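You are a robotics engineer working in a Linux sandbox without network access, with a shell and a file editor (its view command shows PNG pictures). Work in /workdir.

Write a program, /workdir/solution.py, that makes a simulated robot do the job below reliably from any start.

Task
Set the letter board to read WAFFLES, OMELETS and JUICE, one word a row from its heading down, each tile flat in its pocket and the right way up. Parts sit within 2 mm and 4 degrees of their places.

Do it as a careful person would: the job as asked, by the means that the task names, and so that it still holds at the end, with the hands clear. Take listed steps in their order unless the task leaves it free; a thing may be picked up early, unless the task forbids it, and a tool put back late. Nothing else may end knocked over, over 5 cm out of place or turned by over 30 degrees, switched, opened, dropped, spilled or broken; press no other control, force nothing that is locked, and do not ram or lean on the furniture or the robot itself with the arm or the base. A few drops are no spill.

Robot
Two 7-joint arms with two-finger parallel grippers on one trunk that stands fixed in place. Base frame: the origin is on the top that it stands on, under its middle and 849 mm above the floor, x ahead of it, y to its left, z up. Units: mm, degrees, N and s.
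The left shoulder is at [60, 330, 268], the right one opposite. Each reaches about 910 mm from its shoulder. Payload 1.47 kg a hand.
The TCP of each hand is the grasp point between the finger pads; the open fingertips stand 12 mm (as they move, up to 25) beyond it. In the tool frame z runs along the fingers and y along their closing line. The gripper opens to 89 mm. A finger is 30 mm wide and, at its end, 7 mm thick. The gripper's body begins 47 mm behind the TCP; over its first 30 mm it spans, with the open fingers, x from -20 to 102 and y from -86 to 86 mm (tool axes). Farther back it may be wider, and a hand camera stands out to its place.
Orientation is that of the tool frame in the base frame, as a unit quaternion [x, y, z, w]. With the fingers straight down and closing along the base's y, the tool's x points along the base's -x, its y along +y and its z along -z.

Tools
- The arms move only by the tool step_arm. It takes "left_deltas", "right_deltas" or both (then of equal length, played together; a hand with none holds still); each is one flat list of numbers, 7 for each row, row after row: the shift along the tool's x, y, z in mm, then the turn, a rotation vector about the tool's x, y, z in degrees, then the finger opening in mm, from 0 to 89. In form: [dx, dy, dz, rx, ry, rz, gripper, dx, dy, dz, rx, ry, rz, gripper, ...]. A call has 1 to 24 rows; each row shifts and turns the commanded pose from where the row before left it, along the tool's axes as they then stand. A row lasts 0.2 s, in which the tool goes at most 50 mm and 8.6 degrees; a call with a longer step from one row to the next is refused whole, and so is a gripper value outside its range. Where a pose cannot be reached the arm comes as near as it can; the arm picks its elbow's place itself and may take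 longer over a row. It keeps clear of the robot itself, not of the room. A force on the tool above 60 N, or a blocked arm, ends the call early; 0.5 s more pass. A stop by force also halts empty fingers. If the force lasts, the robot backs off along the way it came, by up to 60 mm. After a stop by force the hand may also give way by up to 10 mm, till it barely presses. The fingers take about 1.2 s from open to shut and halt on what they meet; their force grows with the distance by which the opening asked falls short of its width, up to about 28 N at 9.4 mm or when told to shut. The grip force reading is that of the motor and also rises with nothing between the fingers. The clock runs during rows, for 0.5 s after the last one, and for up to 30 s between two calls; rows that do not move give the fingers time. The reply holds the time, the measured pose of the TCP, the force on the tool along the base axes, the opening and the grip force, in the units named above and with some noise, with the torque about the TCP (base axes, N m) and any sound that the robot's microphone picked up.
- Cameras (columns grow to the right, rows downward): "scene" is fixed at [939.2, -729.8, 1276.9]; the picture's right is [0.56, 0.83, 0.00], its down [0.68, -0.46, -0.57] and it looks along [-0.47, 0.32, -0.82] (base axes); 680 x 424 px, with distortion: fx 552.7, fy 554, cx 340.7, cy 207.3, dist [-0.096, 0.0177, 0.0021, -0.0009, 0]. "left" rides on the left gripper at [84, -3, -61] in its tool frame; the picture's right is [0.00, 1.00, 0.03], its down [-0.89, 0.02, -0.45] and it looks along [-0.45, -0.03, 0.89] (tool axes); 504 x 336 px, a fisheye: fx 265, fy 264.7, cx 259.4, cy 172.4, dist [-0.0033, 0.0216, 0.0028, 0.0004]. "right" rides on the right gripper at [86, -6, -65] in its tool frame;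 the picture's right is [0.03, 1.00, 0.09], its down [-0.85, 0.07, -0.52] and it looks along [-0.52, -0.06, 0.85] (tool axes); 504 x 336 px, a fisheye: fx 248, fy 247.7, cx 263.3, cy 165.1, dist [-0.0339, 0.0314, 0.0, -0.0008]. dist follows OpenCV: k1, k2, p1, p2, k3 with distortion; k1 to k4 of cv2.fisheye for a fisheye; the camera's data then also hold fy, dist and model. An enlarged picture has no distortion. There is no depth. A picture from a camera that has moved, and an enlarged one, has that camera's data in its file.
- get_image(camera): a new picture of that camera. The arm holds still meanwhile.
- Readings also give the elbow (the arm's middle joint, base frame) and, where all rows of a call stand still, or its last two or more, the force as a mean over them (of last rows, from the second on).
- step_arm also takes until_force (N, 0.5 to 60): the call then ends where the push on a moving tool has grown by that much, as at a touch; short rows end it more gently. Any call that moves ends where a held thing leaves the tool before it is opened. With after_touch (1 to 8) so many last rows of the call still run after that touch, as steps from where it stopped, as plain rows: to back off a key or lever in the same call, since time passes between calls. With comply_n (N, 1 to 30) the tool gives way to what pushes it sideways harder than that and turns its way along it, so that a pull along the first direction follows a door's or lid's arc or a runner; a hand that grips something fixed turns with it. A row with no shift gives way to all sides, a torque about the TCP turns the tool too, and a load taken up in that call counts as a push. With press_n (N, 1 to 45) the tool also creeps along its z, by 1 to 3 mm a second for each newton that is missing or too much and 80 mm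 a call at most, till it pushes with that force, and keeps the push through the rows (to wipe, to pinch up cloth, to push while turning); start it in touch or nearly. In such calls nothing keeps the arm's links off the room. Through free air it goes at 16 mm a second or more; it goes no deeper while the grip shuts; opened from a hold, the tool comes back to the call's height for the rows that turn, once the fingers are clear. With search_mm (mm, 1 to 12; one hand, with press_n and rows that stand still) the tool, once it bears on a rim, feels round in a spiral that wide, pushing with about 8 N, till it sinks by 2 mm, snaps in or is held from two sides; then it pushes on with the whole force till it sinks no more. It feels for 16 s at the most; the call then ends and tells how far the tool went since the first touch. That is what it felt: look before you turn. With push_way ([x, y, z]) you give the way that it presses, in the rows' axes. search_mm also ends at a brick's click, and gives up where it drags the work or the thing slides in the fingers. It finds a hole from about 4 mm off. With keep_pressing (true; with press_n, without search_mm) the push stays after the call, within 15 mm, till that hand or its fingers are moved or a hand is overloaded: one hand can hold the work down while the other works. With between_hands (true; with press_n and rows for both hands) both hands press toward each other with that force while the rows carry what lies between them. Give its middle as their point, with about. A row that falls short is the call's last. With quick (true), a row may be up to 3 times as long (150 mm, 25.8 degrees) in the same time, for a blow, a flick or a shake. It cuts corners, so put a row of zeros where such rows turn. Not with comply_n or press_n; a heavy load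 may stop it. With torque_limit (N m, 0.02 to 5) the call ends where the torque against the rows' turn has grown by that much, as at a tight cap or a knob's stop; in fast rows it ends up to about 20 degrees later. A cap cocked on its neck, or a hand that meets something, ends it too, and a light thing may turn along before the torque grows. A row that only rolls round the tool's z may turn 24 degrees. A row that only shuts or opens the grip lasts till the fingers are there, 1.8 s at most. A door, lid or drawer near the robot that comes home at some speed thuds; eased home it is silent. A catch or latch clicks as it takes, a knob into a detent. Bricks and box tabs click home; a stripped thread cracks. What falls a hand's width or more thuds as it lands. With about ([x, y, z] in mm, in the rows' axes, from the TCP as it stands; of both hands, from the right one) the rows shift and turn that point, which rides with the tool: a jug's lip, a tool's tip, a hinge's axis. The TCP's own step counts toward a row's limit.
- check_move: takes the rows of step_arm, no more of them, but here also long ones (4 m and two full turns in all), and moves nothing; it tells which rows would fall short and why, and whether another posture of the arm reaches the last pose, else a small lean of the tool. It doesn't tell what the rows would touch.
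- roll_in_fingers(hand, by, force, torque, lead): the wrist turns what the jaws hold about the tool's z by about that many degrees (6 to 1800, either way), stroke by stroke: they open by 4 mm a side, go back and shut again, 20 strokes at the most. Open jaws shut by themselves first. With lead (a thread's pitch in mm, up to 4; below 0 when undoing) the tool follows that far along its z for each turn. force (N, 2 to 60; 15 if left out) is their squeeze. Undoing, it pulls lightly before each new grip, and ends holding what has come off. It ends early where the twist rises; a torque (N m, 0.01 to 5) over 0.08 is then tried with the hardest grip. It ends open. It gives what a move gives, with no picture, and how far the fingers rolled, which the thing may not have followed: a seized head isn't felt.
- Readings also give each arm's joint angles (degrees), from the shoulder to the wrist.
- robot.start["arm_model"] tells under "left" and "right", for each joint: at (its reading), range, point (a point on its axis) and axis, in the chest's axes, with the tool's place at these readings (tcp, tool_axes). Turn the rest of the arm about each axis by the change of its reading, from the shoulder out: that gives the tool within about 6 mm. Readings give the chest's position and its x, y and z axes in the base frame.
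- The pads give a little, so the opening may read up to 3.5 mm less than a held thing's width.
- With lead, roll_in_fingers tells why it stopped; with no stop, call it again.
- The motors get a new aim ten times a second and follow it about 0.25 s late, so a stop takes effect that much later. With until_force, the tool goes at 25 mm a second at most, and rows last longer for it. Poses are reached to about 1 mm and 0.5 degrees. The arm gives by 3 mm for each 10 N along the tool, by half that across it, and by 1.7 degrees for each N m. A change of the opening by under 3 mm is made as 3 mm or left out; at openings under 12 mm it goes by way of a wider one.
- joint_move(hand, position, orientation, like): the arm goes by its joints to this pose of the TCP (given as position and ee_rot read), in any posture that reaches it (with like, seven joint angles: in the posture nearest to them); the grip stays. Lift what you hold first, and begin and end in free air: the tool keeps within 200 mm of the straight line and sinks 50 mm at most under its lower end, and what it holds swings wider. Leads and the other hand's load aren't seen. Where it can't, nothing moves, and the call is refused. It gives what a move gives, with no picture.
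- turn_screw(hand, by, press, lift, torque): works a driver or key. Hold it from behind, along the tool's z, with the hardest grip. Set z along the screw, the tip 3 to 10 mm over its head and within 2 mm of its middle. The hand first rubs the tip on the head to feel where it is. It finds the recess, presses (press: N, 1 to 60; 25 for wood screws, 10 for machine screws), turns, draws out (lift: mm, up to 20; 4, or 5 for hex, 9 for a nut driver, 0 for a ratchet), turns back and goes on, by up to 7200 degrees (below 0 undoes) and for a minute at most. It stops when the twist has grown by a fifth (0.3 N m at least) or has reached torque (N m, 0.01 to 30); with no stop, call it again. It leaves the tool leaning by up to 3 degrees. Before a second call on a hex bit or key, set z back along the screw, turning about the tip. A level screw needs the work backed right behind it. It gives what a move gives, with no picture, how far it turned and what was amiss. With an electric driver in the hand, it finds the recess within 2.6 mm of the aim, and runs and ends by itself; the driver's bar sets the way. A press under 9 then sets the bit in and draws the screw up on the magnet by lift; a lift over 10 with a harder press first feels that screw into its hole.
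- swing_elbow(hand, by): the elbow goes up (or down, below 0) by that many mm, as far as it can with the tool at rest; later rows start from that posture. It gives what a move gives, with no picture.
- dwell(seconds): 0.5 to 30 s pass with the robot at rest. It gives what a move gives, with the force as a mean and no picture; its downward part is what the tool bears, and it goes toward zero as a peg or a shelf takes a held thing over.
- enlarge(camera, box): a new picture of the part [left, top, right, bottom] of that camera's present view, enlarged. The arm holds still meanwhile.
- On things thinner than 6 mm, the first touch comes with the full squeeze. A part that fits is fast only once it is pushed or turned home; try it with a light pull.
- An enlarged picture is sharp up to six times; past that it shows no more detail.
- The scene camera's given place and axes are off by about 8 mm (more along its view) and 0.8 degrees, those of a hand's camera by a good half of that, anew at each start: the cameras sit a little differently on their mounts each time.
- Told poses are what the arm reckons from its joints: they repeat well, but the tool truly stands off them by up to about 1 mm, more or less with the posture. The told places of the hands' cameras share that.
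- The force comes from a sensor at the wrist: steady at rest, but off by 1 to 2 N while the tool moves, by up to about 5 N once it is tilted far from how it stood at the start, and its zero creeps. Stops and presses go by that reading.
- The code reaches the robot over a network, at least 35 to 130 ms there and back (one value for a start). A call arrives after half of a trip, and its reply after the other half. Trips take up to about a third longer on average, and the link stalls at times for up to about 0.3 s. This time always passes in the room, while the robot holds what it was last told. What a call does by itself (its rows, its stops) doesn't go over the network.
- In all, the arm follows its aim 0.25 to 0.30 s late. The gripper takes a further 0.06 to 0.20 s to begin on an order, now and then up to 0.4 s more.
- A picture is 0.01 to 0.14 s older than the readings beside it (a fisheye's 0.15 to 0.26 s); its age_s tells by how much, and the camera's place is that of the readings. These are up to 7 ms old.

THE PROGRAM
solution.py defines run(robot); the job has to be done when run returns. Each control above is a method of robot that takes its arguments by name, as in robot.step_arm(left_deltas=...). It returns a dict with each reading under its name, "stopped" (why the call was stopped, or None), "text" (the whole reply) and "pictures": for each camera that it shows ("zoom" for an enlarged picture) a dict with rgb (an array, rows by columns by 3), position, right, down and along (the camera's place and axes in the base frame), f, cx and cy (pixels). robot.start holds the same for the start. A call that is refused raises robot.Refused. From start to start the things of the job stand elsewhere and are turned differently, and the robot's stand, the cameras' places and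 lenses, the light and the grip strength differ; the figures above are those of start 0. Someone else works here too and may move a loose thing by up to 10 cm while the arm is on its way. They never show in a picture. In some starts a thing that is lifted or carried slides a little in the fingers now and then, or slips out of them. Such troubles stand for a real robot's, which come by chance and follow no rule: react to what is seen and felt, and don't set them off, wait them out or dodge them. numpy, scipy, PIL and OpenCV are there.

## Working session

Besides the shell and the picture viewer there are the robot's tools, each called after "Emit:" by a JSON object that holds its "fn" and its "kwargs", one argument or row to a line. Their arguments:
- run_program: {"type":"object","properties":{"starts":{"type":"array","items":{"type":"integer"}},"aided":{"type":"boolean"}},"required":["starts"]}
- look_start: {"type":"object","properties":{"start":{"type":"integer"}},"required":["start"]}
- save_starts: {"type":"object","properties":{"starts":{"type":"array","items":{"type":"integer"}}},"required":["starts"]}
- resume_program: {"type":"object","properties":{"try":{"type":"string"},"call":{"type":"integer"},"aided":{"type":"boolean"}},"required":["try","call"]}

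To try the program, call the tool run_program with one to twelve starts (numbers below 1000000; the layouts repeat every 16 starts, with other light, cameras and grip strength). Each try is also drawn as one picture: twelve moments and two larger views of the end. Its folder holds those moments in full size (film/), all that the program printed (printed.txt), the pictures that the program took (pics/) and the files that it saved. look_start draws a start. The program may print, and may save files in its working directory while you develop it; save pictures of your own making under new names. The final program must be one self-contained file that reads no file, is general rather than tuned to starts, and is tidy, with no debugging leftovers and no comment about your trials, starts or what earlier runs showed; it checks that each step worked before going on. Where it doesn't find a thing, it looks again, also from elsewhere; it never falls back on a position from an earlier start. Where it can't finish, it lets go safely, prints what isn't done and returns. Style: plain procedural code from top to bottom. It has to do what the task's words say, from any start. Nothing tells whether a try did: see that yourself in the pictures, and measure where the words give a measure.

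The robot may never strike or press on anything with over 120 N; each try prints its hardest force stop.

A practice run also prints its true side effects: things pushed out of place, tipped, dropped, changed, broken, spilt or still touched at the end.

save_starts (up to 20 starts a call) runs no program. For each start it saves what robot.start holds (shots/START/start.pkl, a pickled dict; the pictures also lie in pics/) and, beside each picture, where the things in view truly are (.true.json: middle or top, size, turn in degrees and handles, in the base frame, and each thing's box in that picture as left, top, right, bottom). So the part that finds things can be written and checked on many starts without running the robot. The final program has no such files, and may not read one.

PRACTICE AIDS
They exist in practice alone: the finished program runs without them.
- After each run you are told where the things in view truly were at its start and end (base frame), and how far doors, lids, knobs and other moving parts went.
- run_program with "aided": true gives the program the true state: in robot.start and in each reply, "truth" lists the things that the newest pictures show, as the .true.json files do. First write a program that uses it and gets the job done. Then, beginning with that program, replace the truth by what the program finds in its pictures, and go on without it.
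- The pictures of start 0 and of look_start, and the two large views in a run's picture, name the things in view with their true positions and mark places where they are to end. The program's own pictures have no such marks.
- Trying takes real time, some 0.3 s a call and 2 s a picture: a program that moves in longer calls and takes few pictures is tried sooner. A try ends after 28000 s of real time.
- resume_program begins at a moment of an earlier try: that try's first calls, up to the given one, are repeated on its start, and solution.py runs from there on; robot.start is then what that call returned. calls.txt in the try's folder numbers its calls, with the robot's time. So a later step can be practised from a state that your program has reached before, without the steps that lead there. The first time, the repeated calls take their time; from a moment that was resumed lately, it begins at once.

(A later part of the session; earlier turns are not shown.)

```bash
cd /workdir; ls runs | tail -8; for d in runs/020_*; do echo == $d; tail -30 $d/printed.txt; done; cat build.sh; wc -l src/*.py dev/debug.py dev/exp_blank.py
```

```text
018_start7
018_start8
018_start9
019_start0
020_start10
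020_start15
020_start4
020_start5
== runs/020_start10
[73s/131]  mount left 1 0.99 0.05 [-0.   -0.   -0.   -0.02 -0.04 -0.02] [316.13 397.13  11.     0.     0.   -78.02] 0.871
[78s/135]  mount left 2 0.99 0.06 [-0.28  0.38  0.11 -0.03 -0.05 -0.02] [315.32 397.22  10.25   0.     0.   -78.01] 0.8734
[80s/137]  mount left 3 0.91 0.15 [-0.07  0.28 -0.58 -0.07  0.06 -0.47] [315.48 397.01  10.01   0.     0.   -77.54] 0.8758
[84s/141]  mount left 4 0.98 0.14 [-0.43  0.29 -0.45 -0.06  0.14 -0.5 ] [315.56 396.98  10.     0.     0.   -77.49] 0.8755
[88s/144]  mount left 5 0.98 0.13 [-0.45  0.24 -0.3  -0.05  0.15 -0.51] [315.54 396.98   9.84   0.     0.   -77.47] 0.8755
[90s/147]  mount left 6 0.95 0.24 [-0.27  0.29 -0.22 -0.05  0.1  -0.46] [315.51 397.01   9.91   0.     0.   -77.55] 0.875
[100s/154]  feel left [315.51 397.01   9.91] 12.228571428571428
[100s/155]   board 0.98 712 [ 0.07 -0.19 -0.32  0.06 -0.02 -0.01]
[100s/155]  mount left 6 0.95 0.24 [-0.45  1.45 -2.23 -0.05  0.1  -0.46] [315.51 397.01  12.23   0.     0.   -77.55] 0.875
Traceback (most recent call last):
  File "solution.py", line 1538, in run
    survey(); job.grips=list_grips(); rng=np.random.default_rng(int(abs(job.board[0,3])*10))
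    ~~~~~~^^
  File "solution.py", line 1479, in g
    r=f(*a,**k); after(r,c,*a,**k); return r
  File "solution.py", line 1178, in survey
    map_table(wide, (spot_board(first.view, job.board[2, 3], job.scale) or first).pose)
    ~~~~~~~~~^^^^^^^^^^^^^^^^^^^^^^^^^^^^^^^^^^^^^^^^^^^^^^^^^^^^^^^^^^^^^^^^^^^^^^^^^^
  File "solution.py", line 1479, in g
    r=f(*a,**k); after(r,c,*a,**k); return r
  File "solution.py", line 773, in map_table
    roomy = cv2.erode(free.astype(np.uint8), disc(9)) & cv2.erode(top, disc(10))
            ~~~~~~~~~~~~~~~~~~~~~~~~~~~~~~~~~~~~~~~~~~^~~~~~~~~~~~~~~~~~~~~~~~~~
TypeError: ufunc 'bitwise_and' not supported for the input types, and the inputs could not be safely coerced to any supported types according to the casting rule ''safe''
CRASH
[100s/190] end 0 0
                                                                                                                                                                                                                                                                                                                                                                                                                                                                                                                                                                                                                                                                                                                                                                                                                                                                                                                                                                                                                                                                                                                                                                                                                                                                                                                                                                                                                                                                                                                                                                                                                                                               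                                                                                                                                                                                                                                                                                                                                                                                                                                                                                                                                                                                                                                                                                                                                                                                                                                                                                                                                     
== runs/020_start15
[115s/159]  feel left [333.78  -5.48  11.11] 11.42857142857143
[115s/160]   board 0.95 739 [ 0.04  0.2  -0.1   0.    0.03  0.03]
[115s/160]  mount left 6 0.93 0.45 [-1.49 -0.28  1.07 -0.58 -0.07  0.  ] [333.78  -5.48  11.43   0.     0.    91.07] 1.0886
[132s/175]  mount right 1 0.97 0.17 [-0.    0.    0.    0.16  0.05  0.02] [330.72  -9.17  11.43   0.     0.    90.94] 1.0807
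[137s/179]  mount right 2 0.95 0.11 [-0.01 -2.3  -2.68  0.29  0.07  0.02] [333.68  -6.24  12.95   0.     0.    90.95] 1.079
[139s/181]  mount right 3 0.92 0.17 [-0.56 -2.7  -4.25  0.25  0.15 -0.11] [333.73  -5.98  12.11   0.     0.    91.1 ] 1.0871
[143s/185]  mount right 4 0.91 0.3 [-0.95 -2.49 -4.58  0.31  0.21 -0.09] [333.81  -5.87  11.69   0.     0.    91.1 ] 1.0898
[148s/189]  mount right 5 0.91 0.34 [-1.   -2.58 -4.32  0.31  0.21 -0.11] [333.82  -5.83  11.46   0.     0.    91.12] 1.0893
[150s/191]  mount right 6 0.93 0.53 [-1.1  -2.51 -4.71  0.28  0.23 -0.26] [333.75  -5.77  11.59   0.     0.    91.28] 1.0907
[157s/197]  feel right [333.75  -5.77  11.59] 11.628571428571426
[157s/198]   board 0.94 716 [ 0.01  0.06  0.08 -0.02 -0.05  0.01]
[157s/198]  mount right 6 0.93 0.53 [-1.1  -2.49 -4.75  0.28  0.23 -0.26] [333.75  -5.77  11.63   0.     0.    91.28] 1.0907
Traceback (most recent call last):
  File "solution.py", line 1538, in run
    survey(); job.grips=list_grips(); rng=np.random.default_rng(int(abs(job.board[0,3])*10))
    ~~~~~~^^
  File "solution.py", line 1479, in g
    r=f(*a,**k); after(r,c,*a,**k); return r
  File "solution.py", line 1178, in survey
    map_table(wide, (spot_board(first.view, job.board[2, 3], job.scale) or first).pose)
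    ~~~~~~~~~^^^^^^^^^^^^^^^^^^^^^^^^^^^^^^^^^^^^^^^^^^^^^^^^^^^^^^^^^^^^^^^^^^^^^^^^^^
  File "solution.py", line 1479, in g
    r=f(*a,**k); after(r,c,*a,**k); return r
  File "solution.py", line 773, in map_table
    roomy = cv2.erode(free.astype(np.uint8), disc(9)) & cv2.erode(top, disc(10))
            ~~~~~~~~~~~~~~~~~~~~~~~~~~~~~~~~~~~~~~~~~~^~~~~~~~~~~~~~~~~~~~~~~~~~
TypeError: ufunc 'bitwise_and' not supported for the input types, and the inputs could not be safely coerced to any supported types according to the casting rule ''safe''
CRASH
[157s/219] end 0 0
                                                                                                                                                                                                                                                                                                                                                                                                                                                                                                                                                                                                                                                                                                                                                                                                                                                                                                                                                                                                                                                                                                                                                                                                                                                                                                                                                                                                                                                                                                                                                                                                                                                                                                                                                                                                                                                                                                  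                                                                                                                                                                                                                                                                                                                                                                                                                                                                                                                                                                                                                                                                                                  
== runs/020_start4
[96s/151]  feel right [381.2   46.7   10.69] 16.628571428571426
[96s/152]   board 0.93 721 [ 0.12 -0.19 -0.25  0.    0.07  0.03]
[96s/152]  mount right 6 0.92 0.55 [ 0.62  2.27 -7.69 -0.54 -0.23  0.34] [381.2   46.7   16.63   0.     0.    91.57] 1.1493
[117s/168]  mount left 1 0.92 0.34 [-0.    0.    0.    0.18 -0.22 -0.1 ] [382.76  42.34  16.63   0.     0.    91.58] 1.1538
[122s/173]  mount left 2 0.91 0.23 [-1.34  3.03  4.75  0.25 -0.44 -0.13] [381.52  46.83  15.93   0.     0.    91.52] 1.1457
[124s/175]  mount left 3 0.88 0.12 [-1.39  3.52  5.29  0.36 -0.39 -0.3 ] [381.47  46.83  15.73   0.     0.    91.7 ] 1.1446
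[128s/179]  mount left 4 0.9 0.2 [-1.02  3.65  5.37  0.39 -0.45 -0.34] [381.52  46.96  15.43   0.     0.    91.72] 1.1458
[132s/183]  mount left 5 0.88 0.31 [-1.26  3.54  5.67  0.39 -0.41 -0.39] [381.59  46.98  15.13   0.     0.    91.78] 1.1456
[134s/185]  mount left 6 0.89 0.3 [-1.33  3.53  5.75  0.39 -0.38 -0.41] [381.58  46.97  15.15   0.     0.    91.8 ] 1.1449
[143s/192]  feel left [381.58  46.97  15.15] 16.628571428571426
[143s/193]   board 0.92 706 [ 0.17  0.16  0.08  0.08 -0.06 -0.03]
[143s/193]  mount left 6 0.89 0.3 [-1.29  4.19  4.44  0.39 -0.39 -0.41] [381.58  46.97  16.63   0.     0.    91.8 ] 1.1448
Traceback (most recent call last):
  File "solution.py", line 1538, in run
    survey(); job.grips=list_grips(); rng=np.random.default_rng(int(abs(job.board[0,3])*10))
    ~~~~~~^^
  File "solution.py", line 1479, in g
    r=f(*a,**k); after(r,c,*a,**k); return r
  File "solution.py", line 1178, in survey
    map_table(wide, (spot_board(first.view, job.board[2, 3], job.scale) or first).pose)
    ~~~~~~~~~^^^^^^^^^^^^^^^^^^^^^^^^^^^^^^^^^^^^^^^^^^^^^^^^^^^^^^^^^^^^^^^^^^^^^^^^^^
  File "solution.py", line 1479, in g
    r=f(*a,**k); after(r,c,*a,**k); return r
  File "solution.py", line 773, in map_table
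    roomy = cv2.erode(free.astype(np.uint8), disc(9)) & cv2.erode(top, disc(10))
            ~~~~~~~~~~~~~~~~~~~~~~~~~~~~~~~~~~~~~~~~~~^~~~~~~~~~~~~~~~~~~~~~~~~~
TypeError: ufunc 'bitwise_and' not supported for the input types, and the inputs could not be safely coerced to any supported types according to the casting rule ''safe''
CRASH
[143s/213] end 0 0
                                                                                                                                                                                                                                                                                                                                                                                                                                                                                                                                                                                                                                                                                                                                                                                                                                                                                                                                                                                                                                                                                                                                                                                                                                                                                                                                                                                                                                                                                                                                                                                                                                                                                                                                                                                                                                                                                                                                                                                                                                                                                                                          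                                                                                                                                                                                                                                                                                                                                                                                                                                                                          
== runs/020_start5
[139s/185]  feel left [199.63 -14.66  10.33] 9.128571428571426
[139s/186]   board 0.95 745 [-0.05  0.04 -0.06 -0.06 -0.01  0.04]
[139s/186]  mount left 6 0.97 0.32 [-3.99 -1.29 -1.52 -0.48 -0.78  0.44] [199.63 -14.65   9.13   0.     0.    82.48] 0.9108
[157s/201]  mount right 1 0.98 0.27 [ 0.   -0.   -0.   -0.15  0.14  0.1 ] [202.55 -11.7    9.13   0.     0.    82.96] 0.9038
[162s/205]  mount right 2 0.94 0.26 [-2.53  1.84  4.19 -0.15  0.25  0.27] [199.51 -14.35   7.89   0.     0.    82.89] 0.9014
[164s/208]  mount right 3 0.92 0.23 [-3.2   1.99  3.17 -0.08  0.32  0.43] [199.76 -14.16   6.69   0.     0.    82.76] 0.9071
[168s/212]  mount right 4 0.96 0.2 [-3.67  1.54  2.42 -0.17  0.36  0.62] [199.97 -14.21   6.69   0.     0.    82.61] 0.9089
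[172s/215]  mount right 5 0.95 0.32 [-3.58  1.43  2.51 -0.17  0.34  0.63] [199.93 -14.25   6.36   0.     0.    82.58] 0.9095
[174s/218]  mount right 6 0.99 0.38 [-3.6   1.11  3.1  -0.17  0.38  0.52] [199.89 -14.23   5.69   0.     0.    82.69] 0.9094
[181s/224]  feel right [199.89 -14.23   5.69] 8.82857142857143
[181s/225]   board 0.96 714 [-0.17 -0.14 -0.38  0.03 -0.19  0.04]
[181s/225]  mount right 6 0.99 0.39 [-3.76  2.88  0.54 -0.17  0.38  0.53] [199.89 -14.24   8.83   0.     0.    82.68] 0.9093
Traceback (most recent call last):
  File "solution.py", line 1538, in run
    survey(); job.grips=list_grips(); rng=np.random.default_rng(int(abs(job.board[0,3])*10))
    ~~~~~~^^
  File "solution.py", line 1479, in g
    r=f(*a,**k); after(r,c,*a,**k); return r
  File "solution.py", line 1178, in survey
    map_table(wide, (spot_board(first.view, job.board[2, 3], job.scale) or first).pose)
    ~~~~~~~~~^^^^^^^^^^^^^^^^^^^^^^^^^^^^^^^^^^^^^^^^^^^^^^^^^^^^^^^^^^^^^^^^^^^^^^^^^^
  File "solution.py", line 1479, in g
    r=f(*a,**k); after(r,c,*a,**k); return r
  File "solution.py", line 773, in map_table
    roomy = cv2.erode(free.astype(np.uint8), disc(9)) & cv2.erode(top, disc(10))
            ~~~~~~~~~~~~~~~~~~~~~~~~~~~~~~~~~~~~~~~~~~^~~~~~~~~~~~~~~~~~~~~~~~~~
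TypeError: ufunc 'bitwise_and' not supported for the input types, and the inputs could not be safely coerced to any supported types according to the casting rule ''safe''
CRASH
[181s/254] end 0 0
                                                                                                                                                                                                                                                                                                                                                                                                                                                                                                                                                                                                                                                                                                                                                                                                                                                                                                                                                                                                                                                                                                                                                                                                                                                                                                                                                                                                                                                                                                                                                                                                                                                                                                                                                                                                                                                                                                                                                                                                                                                                                                                                                                                                                                                                                            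                                                                                                                                                                                                                                                                                                        
#!/bin/bash
cd /workdir; if [ "$1" = final ]; then cat src/*.py > solution.py; else cat src/*.py dev/debug.py "$@" > solution.py; fi; python -c "import solution" && wc -l solution.py
   24 src/00_head.py
   46 src/01_glyphs.py
  244 src/02_arm.py
  355 src/03_vision.py
  251 src/04_space.py
  259 src/05_finding.py
  221 src/06_handling.py
   66 src/07_job.py
   66 dev/debug.py
   33 dev/exp_blank.py
 1565 total
```

```bash
cd /workdir; cat src/00_head.py src/02_arm.py; head -c 1500 src/01_glyphs.py
```

```text
"""Sets a letter board: finds the board and the tiles, then seats the tiles one by one, checking each."""
import contextlib
import itertools
from types import SimpleNamespace

import cv2
import numpy as np
from scipy import ndimage
from scipy.optimize import least_squares
from scipy.spatial.transform import Rotation

WORDS = ("WAFFLES", "OMELETS", "JUICE")

# Proportions of the board and its tiles. The size of a unit (job.scale, about 1 mm) is measured.
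TILE = np.array([32.0, 40.0])
LABEL = 0.2
POCKET = np.array([33.2, 41.2])
BOARD = np.array([340.0, 232.0])
PANEL = np.array([320.0, 212.0])
POCKETS = [(letter, 44.0 * (column - (len(word) - 1) / 2), 44.0 - 60.0 * row)
           for row, word in enumerate(WORDS) for column, letter in enumerate(word)]
# Heights in tile thicknesses (job.thick, measured): panel over table, frame over panel, depth of a pocket.
PANEL_HEIGHT, FRAME_LIP, POCKET_DEPTH = 16 / 14, 1 / 14, 5 / 14


SIDE = {"left": 1, "right": -1}
TALLEST = 300.0           # the tallest thing that is reckoned with on the table
HIGH = 350.0              # height of the TCP that is clear of it
HEADROOM = 9.0            # least clearance under a travelling hand and its load
NARROW = 16.0             # opening at which the fingers hide little of the hand camera's view
WRIST_BEHIND = 247.0      # the wrist's middle lies this far behind the TCP
WRIST_ASIDE = 76.0        # and this far off the tool's axis, toward the shoulder
WRIST_SPAN = (118, 630)   # its easy range of distances from the shoulder
FINGERS_DOWN = np.diag([1.0, -1.0, -1.0])

job = SimpleNamespace()


# ---------------------------------------------------------------- frames
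# A frame is a 4 x 4 matrix. A stance of the tool is (x, y, z, heading, pitch, roll): the heading is the way
# its camera side faces, and a positive pitch swings the fingertips to that side.

def frame(turn=np.eye(3), place=(0, 0, 0)):
    result = np.eye(4)
    result[:3, :3], result[:3, 3] = turn, place
    return result


def flat_frame(place, yaw):
    return frame(Rotation.from_euler("z", yaw, degrees=True).as_matrix(), place)


def nudge(change):
    """The frame of a shift in mm and a rotation vector in degrees."""
    return frame(cv2.Rodrigues(np.radians(change[3:6]))[0], change[:3])


def carried(pose, points):
    return np.asarray(points, float) @ pose[:3, :3].T + pose[:3, 3]


def within(pose, points):
    return (np.asarray(points, float) - pose[:3, 3]) @ pose[:3, :3]


def yaw_of(pose):
    return np.degrees(np.arctan2(pose[1, 0], pose[0, 0]))


def tilt_of(pose):
    return np.degrees(np.arccos(np.clip(pose[2, 2], -1, 1)))


def wrap(angle):
    return (angle + 180) % 360 - 180


def length(vectors):
    return np.linalg.norm(vectors, axis=-1)


def lattice(xs, ys, zs):
    return np.stack(np.meshgrid(xs, ys, zs, indexing="ij"), axis=-1).reshape(-1, 3).astype(float)


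def tool_turns(stances):
    angles = np.asarray(stances, float)[..., 3:] * [1, -1, 1]
    return Rotation.from_euler("ZYX", angles, degrees=True).as_matrix() @ FINGERS_DOWN


def tool_frame(stance):
    return frame(tool_turns(stance), stance[:3])


def bearing(hand, place):
    away = np.asarray(place, float)[..., :2] - job.shoulder[hand][:2]
    return np.degrees(np.arctan2(away[..., 1], away[..., 0]))


def stance_of(hand, poses, twist=0.0):
    """The stances of tool frames, wound so that the wrist's twist is nearest to the given one."""
    heading, pitch, roll = Rotation.from_matrix(poses[..., :3, :3] @ FINGERS_DOWN).as_euler("ZYX", degrees=True).T
    middle = bearing(hand, poses[..., :3, 3]) + twist
    return np.array([*poses[..., :3, 3].T, middle + wrap(heading - middle), -pitch, roll]).T


def stance_near(hand, pose):
    """The stance of a tool frame close to the present one."""
    return stance_of(hand, pose, job.aim[hand][3] - bearing(hand, job.aim[hand]))


def polar_stance(hand, outward, radius, height, pitch=0.0):
    angle = SIDE[hand] * outward
    x, y = job.shoulder[hand][:2] + radius * np.array([np.cos(np.radians(angle)), np.sin(np.radians(angle))])
    return np.array([x, y, height, angle, pitch, 0.0])


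def raised(stance, by):
    return stance + np.array([0, 0, by, 0, 0, 0])


def at_height(stance, height):
    return raised(stance, height - stance[2])


# ---------------------------------------------------------------- moving the arms

def command(control, **arguments):
    """Calls a control of the robot, keeps its readings and tells why it stopped, if it did."""
    reply = getattr(job.robot, control)(**arguments)
    job.reading.update(reply)
    return reply["stopped"]


def measured(hand):
    return frame(Rotation.from_quat(job.reading[hand + "_ee_rot"]).as_matrix(), job.reading[hand + "_position"])


def stance_now(hand):
    return stance_of(hand, measured(hand), SIDE[hand] * job.reading[hand + "_joint angles"][6])


def finger_reach(opening):
    """How far the fingertips stand beyond the TCP; they swing on links as they shut."""
    return np.interp(opening, [0, 28, 40, 50, 60, 70, 89], [24.5, 24.8, 23.8, 22.5, 20.6, 18.3, 12.0])


def rows_along(start, stances, opening, stride, twist=8.0, rests=0):
    """Rows for step_arm that lead through the stances, with so many still rows after each."""
    rows = []
    for end in stances:
        count = int(np.ceil(max(length((end - start)[:3]) / stride, np.abs(end - start)[3:].sum() / twist, 1e-9)))
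        poses = [tool_frame(stance) for stance in np.linspace(start, end, count + 1)]
        for before, after in zip(poses, poses[1:]):
            step = np.linalg.inv(before) @ after
            rows.append([*step[:3, 3], *Rotation.from_matrix(step[:3, :3]).as_rotvec(degrees=True), opening])
        rows += [[0, 0, 0, 0, 0, 0, opening]] * rests
        start = end
    return np.array(rows, float)


def move(hand, *stances, opening=None, stride=45.0, rests=1, **guards):
    """Leads the tool through the stances. Tells why it didn't get there, or None if it did."""
    if opening is not None:
        job.opening[hand] = float(np.clip(opening, 0, 89))
    rows = rows_along(job.aim[hand], stances, job.opening[hand], stride, rests=rests)
    moving = np.abs(rows[:, :6]).max() > 0.01
    for part in np.array_split(rows, -(-len(rows) // 24)):
        stopped = command("step_arm", **{hand + "_deltas": part.ravel().tolist()}, **guards)
        if stopped:
            job.aim[hand] = stance_now(hand)
            return stopped
    miss = stance_now(hand) - stances[-1]
    miss[3] = wrap(miss[3])
    if length(miss[:3]) > 5 or length(miss[3:]) > 3:
        job.aim[hand] = stance_now(hand)
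        return "the arm fell short"
    # Rows are relative, so in free air the readings slowly correct the reckoned aim.
    job.aim[hand] = stances[-1] + (0.25 * miss if moving and not guards else 0)
    return None


def set_fingers(hand, opening):
    """Opens or shuts the fingers with the arm at rest, and tells the width at which they end."""
    move(hand, job.aim[hand], opening=opening)
    return job.reading[hand + "_gripper_width"]


def can_follow(hand, stances, opening):
    rows = rows_along(job.aim[hand], stances, opening, stride=1000.0, twist=75.0)
    try:
        return "short" not in job.robot.check_move(**{hand + "_deltas": rows.ravel().tolist()})["text"]
    except job.robot.Refused:
        return False


# ---------------------------------------------------------------- cameras

PIXEL_ORIGIN = -0.3       # where the told pixel coordinates begin, in array indices


def as_view(camera, picture):
    axes = Rotation.from_matrix(np.array([picture["right"], picture["down"], picture["along"]]).T).as_matrix()
    return SimpleNamespace(camera=camera, rgb=np.ascontiguousarray(picture["rgb"], np.uint8),
                           told=frame(axes, picture["position"]), model=picture.get("model"),
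                           opening=job.reading.get(camera + "_gripper_width"),
                           dist=picture.get("dist"), centre=np.array([picture["cx"], picture["cy"]]) + PIXEL_ORIGIN,
                           focal=np.array([picture["f"], picture.get("fy", picture["f"])]))


def eye_of(view):
    """The camera's frame: as told, with the calibrated correction for how it sits on its mount."""
    return view.told @ job.mount[view.camera]


def project(view, points, eye=None):
    local = within(eye_of(view) if eye is None else eye, points)
    flat = local[..., :2] / np.maximum(local[..., 2:], 1e-3)
    radius = length(flat)[..., None] + 1e-9
    if view.model == "fisheye":
        angle = np.arctan(radius)
        flat = flat / radius * angle * np.polyval([*view.dist[::-1], 1], angle ** 2)
    elif view.dist is not None:
        k1, k2, p1, p2, k3 = view.dist
        near = flat * np.minimum(1, 1 / radius)
        square = np.minimum(radius, 1) ** 2
        flat = flat * (np.polyval([k3, k2, k1, 1], square) + 2 * near @ [[p2], [p1]]) + square * [p2, p1]
    return flat * view.focal + view.centre


def on_level(view, pixels, height):
    """Where the rays of an enlarged picture's pixels meet a level plane; far off for those that don't."""
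    eye = eye_of(view)
    rays = np.insert((np.asarray(pixels, float) - view.centre) / view.focal, 2, 1, axis=-1) @ eye[:3, :3].T
    return eye[:3, 3] + rays * (height - eye[2, 3]) / np.minimum(rays[..., 2:], -0.05)


def in_picture(view, pixels, margin=0):
    return np.all((pixels >= margin) & (pixels <= np.array(view.rgb.shape[1::-1]) - 1 - margin), axis=-1)


def sample(image, pixels, smooth=cv2.INTER_LINEAR):
    return cv2.remap(image, np.clip(pixels, -9, 9999).astype(np.float32), None, smooth)


def snapshot(camera):
    return as_view(camera, job.robot.get_image(camera=camera)["pictures"][camera])


def enlarged(hand, box):
    return as_view(hand, job.robot.enlarge(camera=hand, box=[int(edge) for edge in box])["pictures"]["zoom"])


def close_up(hand, points):
    """An enlarged picture of the part of the hand camera's view that holds the points."""
    lens = job.lens[hand]
    size = np.array(lens.rgb.shape[1::-1])
    pixels = project(lens, points, measured(hand) @ job.bracket[hand] @ job.mount[hand])
    low = np.clip(pixels.min(axis=0), 0, size - 60)
    return enlarged(hand, [*low, *np.clip(pixels.max(axis=0), low + 60, size)])


def sweep(hand):
    """The hand camera's whole view in six overlapping enlarged pictures."""
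    height, width = job.lens[hand].rgb.shape[:2]
    side = 0.57 * height
    return [enlarged(hand, [left, top, left + side, top + side])
            for top in (0, height - side) for left in np.linspace(0.03 * width, 0.97 * width - side, 3)]
# Outlines of the letters as x,y from the middle of a tile's face, in tenths of a unit, with the ink on the left.
GLYPHS = {
    "A": "-24,114 -103,-92 -106,-95 -120,-99 -121,-110 -53,-110 -53,-100 -54,-99 -78,-95 -81,-93 -61,-37 23,-37 "
         "26,-38 46,-94 41,-96 21,-99 20,-101 21,-111 119,-111 120,-100 105,-95 102,-93 24,113 22,114 | -17,79 "
         "18,-17 16,-18 -53,-18 -54,-16 -19,78",
    "C": "-75,-83 -58,-96 -43,-103 -25,-108 -9,-111 17,-112 45,-110 75,-104 93,-98 95,-46 93,-42 80,-43 74,-79 "
         "69,-83 55,-90 34,-95 14,-95 -6,-91 -19,-85 -32,-74 -43,-55 -50,-30 -52,-4 -51,25 -45,52 -37,70 -23,84 "
         "-11,91 7,96 28,97 51,92 60,89 72,82 77,51 89,50 91,52 90,103 62,110 42,113 13,114 -15,113 -31,110 -50,103 "
         "-64,95 -80,82 -93,64 -101,45 -106,19 -107,-8 -104,-29 -98,-49 -89,-67",
    "E": "-111,115 -112,105 -111,103 -85,99 -82,97 -82,-94 -85,-96 -111,-100 -112,-101 -111,-111 92,-112 96,-52 "
         "95,-49 81,-50 72,-88 70,-91 24,-93 -27,-93 -29,-92 -28,-6 30,-5 31,-8 36,-30 50,-31 51,-29 50,38 36,38 "
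         "31,15 29,13 -27,13 -29,14 -29,96 22,97 60,94 62,93 67,59 80,58 82,60 82,115",
    "F": "-101,115 -102,107 -101,103 -73,98 -72,-94 -75,-96 -99,-100 -99,-111 -95,-112 18,-112 19,-102 17,-100 "
         "-17,-96 -19,-94 -19,-17 -17,-15 35,-15 37,-17 42,-43 56,-44 57,-42 57,30 55,32 42,31 37,5 35,3 -18,4 "
         "-19,96 -18,97 13,97 66,94 67,92 72,56 73,55 87,55 88,57 88,114 58,115",
    "I": "-56,115 -57,105 -56,104 -30,99 -28,97
```

```bash
cd /workdir; cat src/03_vision.py
```

```text
# ---------------------------------------------------------------- fitting models to edges

def brightness(view):
    return np.log(view.rgb.astype(np.float32).mean(axis=2) + 60)


def redness(view):
    shades = np.log(view.rgb.astype(np.float32) + 30)
    return 2 + 0.5 * (shades[..., 0] - shades[..., 2])


def outline(corners, spacing, inset=0.0):
    """Points along a polygon, each with the unit normal to the right of its side."""
    edges = []
    for start, end in zip(corners, np.roll(corners, -1, axis=0)):
        size = length(end - start)
        along = (end - start) / size
        count = int(round((size - 2 * inset) / spacing))
        for step in range(count):
            point = start + along * (inset + (step + 0.5) * (size - 2 * inset) / count)
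            edges.append([*point, 0, along[1], -along[0], 0])
    return np.array(edges)


def rectangle(size):
    return np.array([[-1, -1], [1, -1], [1, 1], [-1, 1]]) * np.asarray(size) / 2


def edge_pixels(view, eye, pose, scale, edges):
    """Where a model's edge points show in a picture, and their normals there."""
    points, normals = edges[:, :3] * scale, edges[:, 3:]
    probes = np.stack([points, points + 0.1 * normals, points + np.cross([0, 0, 0.1], normals)])
    pixels, outward, onward = project(view, carried(pose, probes), eye)
    across = (onward - pixels)[:, ::-1] * [1, -1]
    across *= (np.sign(np.sum(across * (outward - pixels), axis=1)) / (length(across) + 1e-12))[:, None]
    return pixels, across


def edge_offsets(view, image, pixels, across, reach):
    """How far along each normal the image rises most steeply, and whether it clearly does."""
    steps = np.arange(-np.ceil(2 * reach) - 4, np.ceil(2 * reach) + 5) / 2
    lines = pixels[:, None] + across[:, None] * steps[:, None]
    beside = across[:, None, ::-1] * [1, -1]
    profile = np.mean([sample(image, lines + shift * beside, cv2.INTER_CUBIC) for shift in (-2, -1, 0, 1, 2)], axis=0)
    slope = 2 * ndimage.gaussian_filter1d(profile, 1.5, axis=1, order=1)
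    peak = 4 + np.argmax((slope * np.exp(-0.5 * (steps / reach) ** 2))[:, 4:-4], axis=1)
    before, top, after = (slope[np.arange(len(peak)), peak + shift] for shift in (-1, 0, 1))
    clear = (top > before) & (top > after) & (top > 0.012) & in_picture(view, pixels, reach + 4)
    return steps[peak] + 0.25 * np.clip((after - before) / (2 * top - before - after + 1e-9), -1, 1), clear


def fit_edges(layers, place_edges, spread, reaches):
    """Fits the parameters of a model to edges in pictures, starting from zero, with a prior of the given spread.

    layers lists (view, image, pixels per mm); place_edges(parameters) gives (pixels, normals) for each layer.
    Returns the parameters and, for each layer, the share of its edge points that were found on the model.
    """
    spread = np.append(spread, 0.5)     # the last parameter is the bias of blurred edges, in pixels
    values = np.zeros(len(spread))
    for reach in reaches:
        placed = place_edges(values[:-1])
        found = [edge_offsets(view, image, pixels + values[-1] * across, across, max(1.5, reach * zoom))
                 for (view, image, zoom), (pixels, across) in zip(layers, placed)]
        offsets, clear = (np.concatenate(column) for column in zip(*found))
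        pixels, across = (np.concatenate(column) for column in zip(*placed))
        zooms = np.concatenate([np.full(len(edges[0]), layer[2]) for layer, edges in zip(layers, placed)])
        slopes = np.ones((len(offsets), len(spread)))
        for index, step in enumerate(0.01 * np.eye(len(spread) - 1)):
            shifted = np.concatenate([edges[0] for edges in place_edges(values[:-1] + step)])
            slopes[:, index] = np.sum((shifted - pixels) * across, axis=1) / 0.01
        slopes[~clear] = 0
        misses = offsets
        for softness in (1.0, 0.5, 0.3, 0.2, 0.2):
            noise = softness * np.maximum(1.5, reach * zooms)
            weighted = slopes.T * clear / (noise ** 2 + misses ** 2) / 4
            change = np.linalg.solve(weighted @ slopes + np.diag(spread ** -2), weighted @ offsets - values / spread ** 2)
            misses = offsets - slopes @ change
        values = values + change
    on_model = clear & (np.abs(misses) < np.maximum(0.7, 0.3 * zooms))
    ends = np.cumsum([len(edges[0]) for edges in placed])[:-1]
    return values[:-1], [part.mean() for part in np.split(on_model, ends)]


def zoom_at(view, place):
    """Pixels per mm at a place in the picture."""
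    eye = eye_of(view)
    return length(project(view, place + eye[:3, 0]) - project(view, place))


def top_view(view, low, high, height, cell):
    """The picture laid flat on a level plane, indexed by x and y; black where it shows nothing."""
    xs, ys = np.meshgrid(np.arange(low[0], high[0], cell), np.arange(low[1], high[1], cell), indexing="ij")
    return sample(view.rgb, project(view, np.stack([xs, ys, np.full_like(xs, height)], axis=-1)))


# ---------------------------------------------------------------- the board
# Its frame lies in the middle of the blue panel's face, with x along the rows and y toward the heading.

WORK_LOW, WORK_HIGH = np.array([-160.0, -880.0]), np.array([920.0, 880.0])
POCKET_EDGES = [outline(rectangle(POCKET) + (x, y), 3.5, 2.5) for _, x, y in POCKETS]
PANEL_EDGES = outline(rectangle(PANEL), 6.0, 5.0)


def pocket_frame(index, board):
    """Where the face of a tile lies when it is seated in this pocket."""
    _, x, y = POCKETS[index]
    return board @ frame(place=(x * job.scale, y * job.scale, (1 - POCKET_DEPTH) * job.thick))


def hidden(view, points, boxes):
    """Which points are out of the picture, or behind one of the boxes, given as (frame, low, high)."""
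    covered = ~in_picture(view, project(view, points), 6)
    for pose, low, high in boxes:
        start = within(pose, points)
        toward = within(pose, eye_of(view)[:3, 3]) - start + 1e-9
        first, second = (low - start) / toward, (high - start) / toward
        enter, leave = np.minimum(first, second).max(axis=1), np.maximum(first, second).min(axis=1)
        covered |= (enter < leave) & (leave > 0) & (enter < 1)
    return covered


def tile_box(pose, margin=0.0):
    half = TILE * job.scale / 2 + margin
    return pose, np.array([*-half, -job.thick]), np.array([*half, margin])


def finger_boxes(view):
    tool, half = view.told @ np.linalg.inv(job.bracket[view.camera]), view.opening / 2
    return [(tool, np.array([-18, low, -70]), np.array([18, low + 21, finger_reach(view.opening) + 2]))
            for low in (half - 3, -half - 18)]


def board_edges(view, board, scale, boxes):
    """The pockets' rims and the panel's border as far as they show in a view, each as (image, edges)."""
    border = PANEL_EDGES.copy()
    facing = np.sum((within(board, eye_of(view)[:3, 3]) - border[:, :3] * scale) * border[:, 3:], axis=1) > 0
    border[facing, 2] = FRAME_LIP * job.thick / scale
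    rims = [edges for index, edges in enumerate(POCKET_EDGES) if index not in job.seated]
    boxes = [*boxes, *finger_boxes(view), *(tile_box(pocket_frame(index, board), 2) for index in job.seated)]
    parts = []
    for edges, channel in ((np.reshape(rims, (-1, 6)), brightness), (border, redness)):
        edges = edges[~hidden(view, carried(board, edges[:, :3] * scale), boxes)]
        if len(edges) >= 8:
            parts.append((channel(view), edges))
    return parts


def best_shift(view, board, scale, parts, span):
    """The shift of the board, in its plane and toward the camera, that lays most of its edges on steps in the image."""
    sight = within(board, eye_of(view)[:3, 3]) - np.concatenate([edges[:, :3] for _, edges in parts]).mean(axis=0) * scale
    steps = np.linspace(-span, span, 1 + 2 * int(span / 2))
    shifts = lattice(steps, steps, np.linspace(-span, span, 7)) @ [[1, 0, 0], [0, 1, 0], sight / sight[2]]
    score = np.zeros(len(shifts))
    for image, edges in parts:
        points, normals = edges[::3, :3] * scale + shifts[:, None], edges[::3, 3:]
        inner, outer = (sample(image, project(view, carried(board, points + side * normals))) for side in (-2, 2))
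        score += np.clip((outer - inner) * (inner > 0) * (outer > 0), -0.06, 0.06).sum(axis=1)
    return shifts[np.argmax(score)]


def fit_board(view, board, scale, span, spread, boxes=()):
    """Finds the board in one view, up to span mm from the given frame, and tells what share of its edges fit."""
    parts = board_edges(view, board, scale, boxes)
    if span and parts:
        board = board @ frame(place=best_shift(view, board, scale, parts, span))
    for reaches in ((5, 4, 3, 2), (1.5, 0.8, 0.5)):
        parts = board_edges(view, board, scale, boxes)
        if sum(len(edges) for _, edges in parts) < 24:
            return SimpleNamespace(pose=board, share=0.0)
        points = np.concatenate([edges[:, :3] for _, edges in parts])
        zoom = zoom_at(view, carried(board, points.mean(axis=0) * scale))

        def place_edges(values):
            return [edge_pixels(view, eye_of(view), board @ nudge(values), scale, edges) for _, edges in parts]

        values, shares = fit_edges([(view, image, zoom) for image, _ in parts], place_edges, spread, reaches)
        board = board @ nudge(values)
    return SimpleNamespace(pose=board, share=np.average(shares, weights=[len(edges) for _, edges in parts]),
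                           view=view, points=points, pixels=project(view, carried(board, points * scale)))


def board_guesses(view, height):
    """Frames and scales of blue rectangles of the panel's shape, turned both ways round."""
    cell = 3.0
    flat = np.log(cv2.blur(top_view(view, WORK_LOW, WORK_HIGH, height, cell), (2, 2)).astype(np.float32) + 10)
    blueness = flat[..., 2] - (flat[..., 0] + 2 * flat[..., 1]) / 3
    found = []
    for level in (0.45, 0.35, 0.25, 0.15, 0.07):
        mask = cv2.morphologyEx((blueness > level).astype(np.uint8), cv2.MORPH_OPEN, np.ones((2, 2)))
        for contour in cv2.findContours(mask, cv2.RETR_EXTERNAL, cv2.CHAIN_APPROX_SIMPLE)[0]:
            middle, sides, angle = cv2.minAreaRect(np.ascontiguousarray(contour[..., ::-1]))
            scales = (np.sort(sides)[::-1] + 1) * cell / PANEL
            filled = cv2.contourArea(cv2.convexHull(contour)) / max(np.prod(sides), 1)
            if 0.7 < scales.mean() < 1.4 and abs(scales[0] / scales[1] - 1) < 0.08 and filled > 0.85:
                place = (*(WORK_LOW + cell * np.array(middle)), height)
                found.append((filled, place, angle + (0 if sides[0] > sides[1] else 90), scales.mean()))
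    return [(flat_frame(place, yaw + half_turn), scale)
            for _, place, yaw, scale in sorted(found)[-2:] for half_turn in (0, 180)]


def spot_board(view, height, known_scale=None):
    """The fit of the board in a view that shows its whole panel, wherever it lies, or None.

    One view can't tell size from distance: unless the scale is known, the panel is taken to lie at that height.
    """
    fits = [(fit_board(view, board, scale, 0, [20, 20, 20, 0.7, 0.7, 5]), scale)
            for board, scale in board_guesses(view, height)]
    fit, scale = max(fits, key=lambda pair: pair[0].share, default=(None, None))
    if fit is None or fit.share < 0.5:
        return None
    eye, place = eye_of(view)[:3, 3], fit.pose[:3, 3]
    fit.scale = known_scale or scale * (eye[2] - height) / (eye[2] - place[2])
    fit.pose = flat_frame(eye + (place - eye) * fit.scale / scale, yaw_of(fit.pose))
    return fit


def solve_mount(hand, fits, height, doubt):
    """Finds how the hand's camera sits on its mount, with the board's frame and scale, from fits in several views.

    Returns by how many pixels the views then still disagree.
    """
    def unpack(values):
        return nudge(values[:6]), flat_frame(values[6:9], values[9]), values[10]

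    def misses(values):
        mount, board, scale = unpack(values)
        seen = [project(fit.view, carried(board, fit.points[::7] * scale), fit.view.told @ mount) - fit.pixels[::7]
                for fit in fits]
        return [*np.concatenate(seen).ravel() / 4, *values[:6] / [5, 5, 10, 0.6, 0.6, 0.6], (values[8] - height) / doubt]

    start = [0, 0, 0, 0, 0, 0, *job.board[:3, 3], yaw_of(job.board), job.scale]
    result = least_squares(misses, start, loss="soft_l1", x_scale="jac")
    job.mount[hand], job.board, job.scale = unpack(result.x)
    return 4 * np.percentile(np.abs(result.fun), 95)


# ---------------------------------------------------------------- the tiles
# A tile's frame lies in the middle of its lettered face, with y toward the top of the letter.

INK = {letter: [np.array([pair.split(",") for pair in loop.split()], float) / 10 for loop in text.split("|")]
       for letter, text in GLYPHS.items()}
INK_EDGES = {letter: np.concatenate([outline(loop, 0.9, 0.15) for loop in loops]) + [0, 0, LABEL, 0, 0, 0]
             for letter, loops in INK.items()}
REVERSIBLE = "IO"     # letters that look the same upside down
CLOSE_ZOOM = 2.2      # pixels per mm from which a picture tells a tile's height and tilt
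CLOSE_SPREAD, FAR_SPREAD = [10, 10, 15, 15, 15, 10], [5, 5, 3, 3, 3, 10]
FACE_EDGES = outline(rectangle(TILE)[::-1], 1.2, 1.5)
FACE_GRID = lattice(np.linspace(-14.5, 14.5, 59), np.linspace(-18, 18, 73), [LABEL]).reshape(59, 73, 3)
DISC = np.array([point for point in lattice(*[np.arange(-17.6, 17.7, 0.8)] * 2, [0]) if length(point) < 17.7])


def ink_at(letter, points):
    """How dark the letter's face is at these points, slightly blurred."""
    face = np.zeros((500, 500), np.float32)
    cv2.fillPoly(face, [np.round(loop * 10 + 250).astype(np.int32) for loop in INK[letter]], 1.0)
    return sample(cv2.GaussianBlur(face, (0, 0), 3.5), points[..., :2].reshape(-1, points.shape[-2], 2) * 10 + 250)


def standard(values, mask=1.0):
    """The values on a mask with zero mean and unit length, so that their dot product is a correlation."""
    mask = np.broadcast_to(mask, np.broadcast_shapes(np.shape(mask), values.shape))
    values = (values - np.sum(values * mask, axis=-1, keepdims=True) / mask.sum(axis=-1, keepdims=True)) * mask
    return values / (length(values)[..., None] + 1e-9)


def letter_patterns():
    """For each letter: its face, its ink's centre, and its looks about that centre at every turn."""
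    patterns = {}
    for letter in INK:
        face = ink_at(letter, FACE_GRID).ravel()
        centre = face @ FACE_GRID.reshape(-1, 3) / face.sum()
        yaws = np.arange(0, 360, 6)
        points = np.array([within(flat_frame((0, 0, 0), yaw), DISC) + centre for yaw in yaws])
        masks = np.all(np.abs(points[..., :2]) < TILE / 2 - 1, axis=-1).astype(np.float32)
        patterns[letter] = SimpleNamespace(face=standard(face), centre=centre, yaws=yaws, masks=masks,
                                           looks=standard(ink_at(letter, points), masks))
    return patterns


PATTERNS = letter_patterns()


def ink_blots(view, height):
    """Places on a level plane where the picture shows a letter-sized dark blot on a light ground."""
    rows, columns = view.rgb.shape[:2]
    corners = on_level(view, [[0, 0], [columns, 0], [0, rows], [columns, rows]], height)[:, :2]
    below, span = eye_of(view)[:2, 3], 1.8 * (eye_of(view)[2, 3] - height)
    low = np.max([corners.min(axis=0), WORK_LOW, below - span], axis=0)
    high = np.min([corners.max(axis=0), WORK_HIGH, below + span], axis=0)
    if np.any(high - low < 30):
        return []
    cell = 0.6 * job.scale
    grey = cv2.GaussianBlur(top_view(view, low, high, height, cell).mean(axis=2, dtype=np.float32), (0, 0), 0.6)
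    ground = cv2.morphologyEx(grey, cv2.MORPH_CLOSE, np.ones((17, 17)))
    blots = []
    for level in (0.62, 0.82):
        _, _, stats, centres = cv2.connectedComponentsWithStats(((grey < level * ground) & (ground > 60)).astype(np.uint8))
        for (_, _, width, depth, area), centre in zip(stats, centres):
            place = np.array([*(low + cell * centre[::-1]), height])
            if 200 < area < 1100 and 26 < max(width, depth) < 62 and all(length(place - other) > 1.5 for other in blots):
                blots.append(place)
    return blots


def letter_guesses(view, image, blot):
    """The likeliest letters and frames of a tile whose ink is centred on the blot."""
    patch = -sample(image, project(view, blot + DISC * job.scale)[None])[0]
    patch -= patch.mean()
    guesses = []
    for letter, pattern in PATTERNS.items():
        spread = pattern.masks @ patch ** 2 - (pattern.masks @ patch) ** 2 / pattern.masks.sum(axis=1)
        scores = pattern.looks @ patch / np.sqrt(np.maximum(spread, 1e-6))
        peaks = np.flatnonzero(scores == ndimage.maximum_filter1d(scores, 15, mode="wrap"))
        guesses += [(scores[peak], letter, pattern.yaws[peak]) for peak in peaks]
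    guesses.sort(reverse=True)
    return [(letter, flat_frame(blot, yaw) @ frame(place=-PATTERNS[letter].centre * job.scale))
            for score, letter, yaw in guesses[:4] if score > max(0.55, guesses[0][0] - 0.15)]


def fit_tile(view, image, letter, pose, spread):
    """Refines a tile's frame on the edges of its letter and its contour, and scores how well the letter matches.

    Letters are printed slightly off centre, so a contour that is off its place tells an upside-down I or O.
    """
    eye, zoom = eye_of(view), zoom_at(view, pose[:3, 3])
    contour = FACE_EDGES[~hidden(view, carried(pose, FACE_EDGES[:, :3] * job.scale), finger_boxes(view))]
    all_parts = [edges for edges in (INK_EDGES[letter], contour) if len(edges)]
    for parts, reaches in ((all_parts[:1], (2.0, 1.5, 0.8)), (all_parts, (0.5, 0.3))):
        def place_edges(values):
            return [edge_pixels(view, eye, pose @ nudge(values) @ frame(place=offset), job.scale, edges)
                    for edges, offset in zip(parts, (0, (*values[6:], 0)))]

        values, shares = fit_edges([(view, image, zoom)] * len(parts), place_edges, [*spread, 0.3, 0.3], reaches)
        pose = pose @ nudge(values)
    pixels = project(view, carried(pose, FACE_GRID * job.scale))
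    darkness = cv2.morphologyEx(cv2.GaussianBlur(sample(image, pixels), (0, 0), 0.5), cv2.MORPH_BLACKHAT, np.ones((15, 15)))
    match = standard(np.minimum(darkness, 0.8 * darkness.max()).ravel()) @ PATTERNS[letter].face
    return SimpleNamespace(letter=letter, pose=pose, match=match, share=shares[0], zoom=zoom, offset=length(values[6:]),
                           whole=in_picture(view, pixels).all())


def read_tiles(view, height):
    """The tiles that an enlarged picture shows with their faces near the given height."""
    image, tiles = brightness(view), []
    for blot in ink_blots(view, height):
        if any(length(project(view, blot) - project(view, tile.pose[:3, 3])) < 8 * tile.zoom for tile in tiles):
            continue
        spread = CLOSE_SPREAD if zoom_at(view, blot) > CLOSE_ZOOM else FAR_SPREAD
        fits = [fit_tile(view, image, letter, pose, spread) for letter, pose in letter_guesses(view, image, blot)]
        fits = [fit for fit in fits if fit.whole and fit.match > 0.88 and fit.share > 0.7]
        if fits:
            tiles.append(max(fits, key=lambda fit: fit.match - 0.03 * fit.offset))
    return tiles
```

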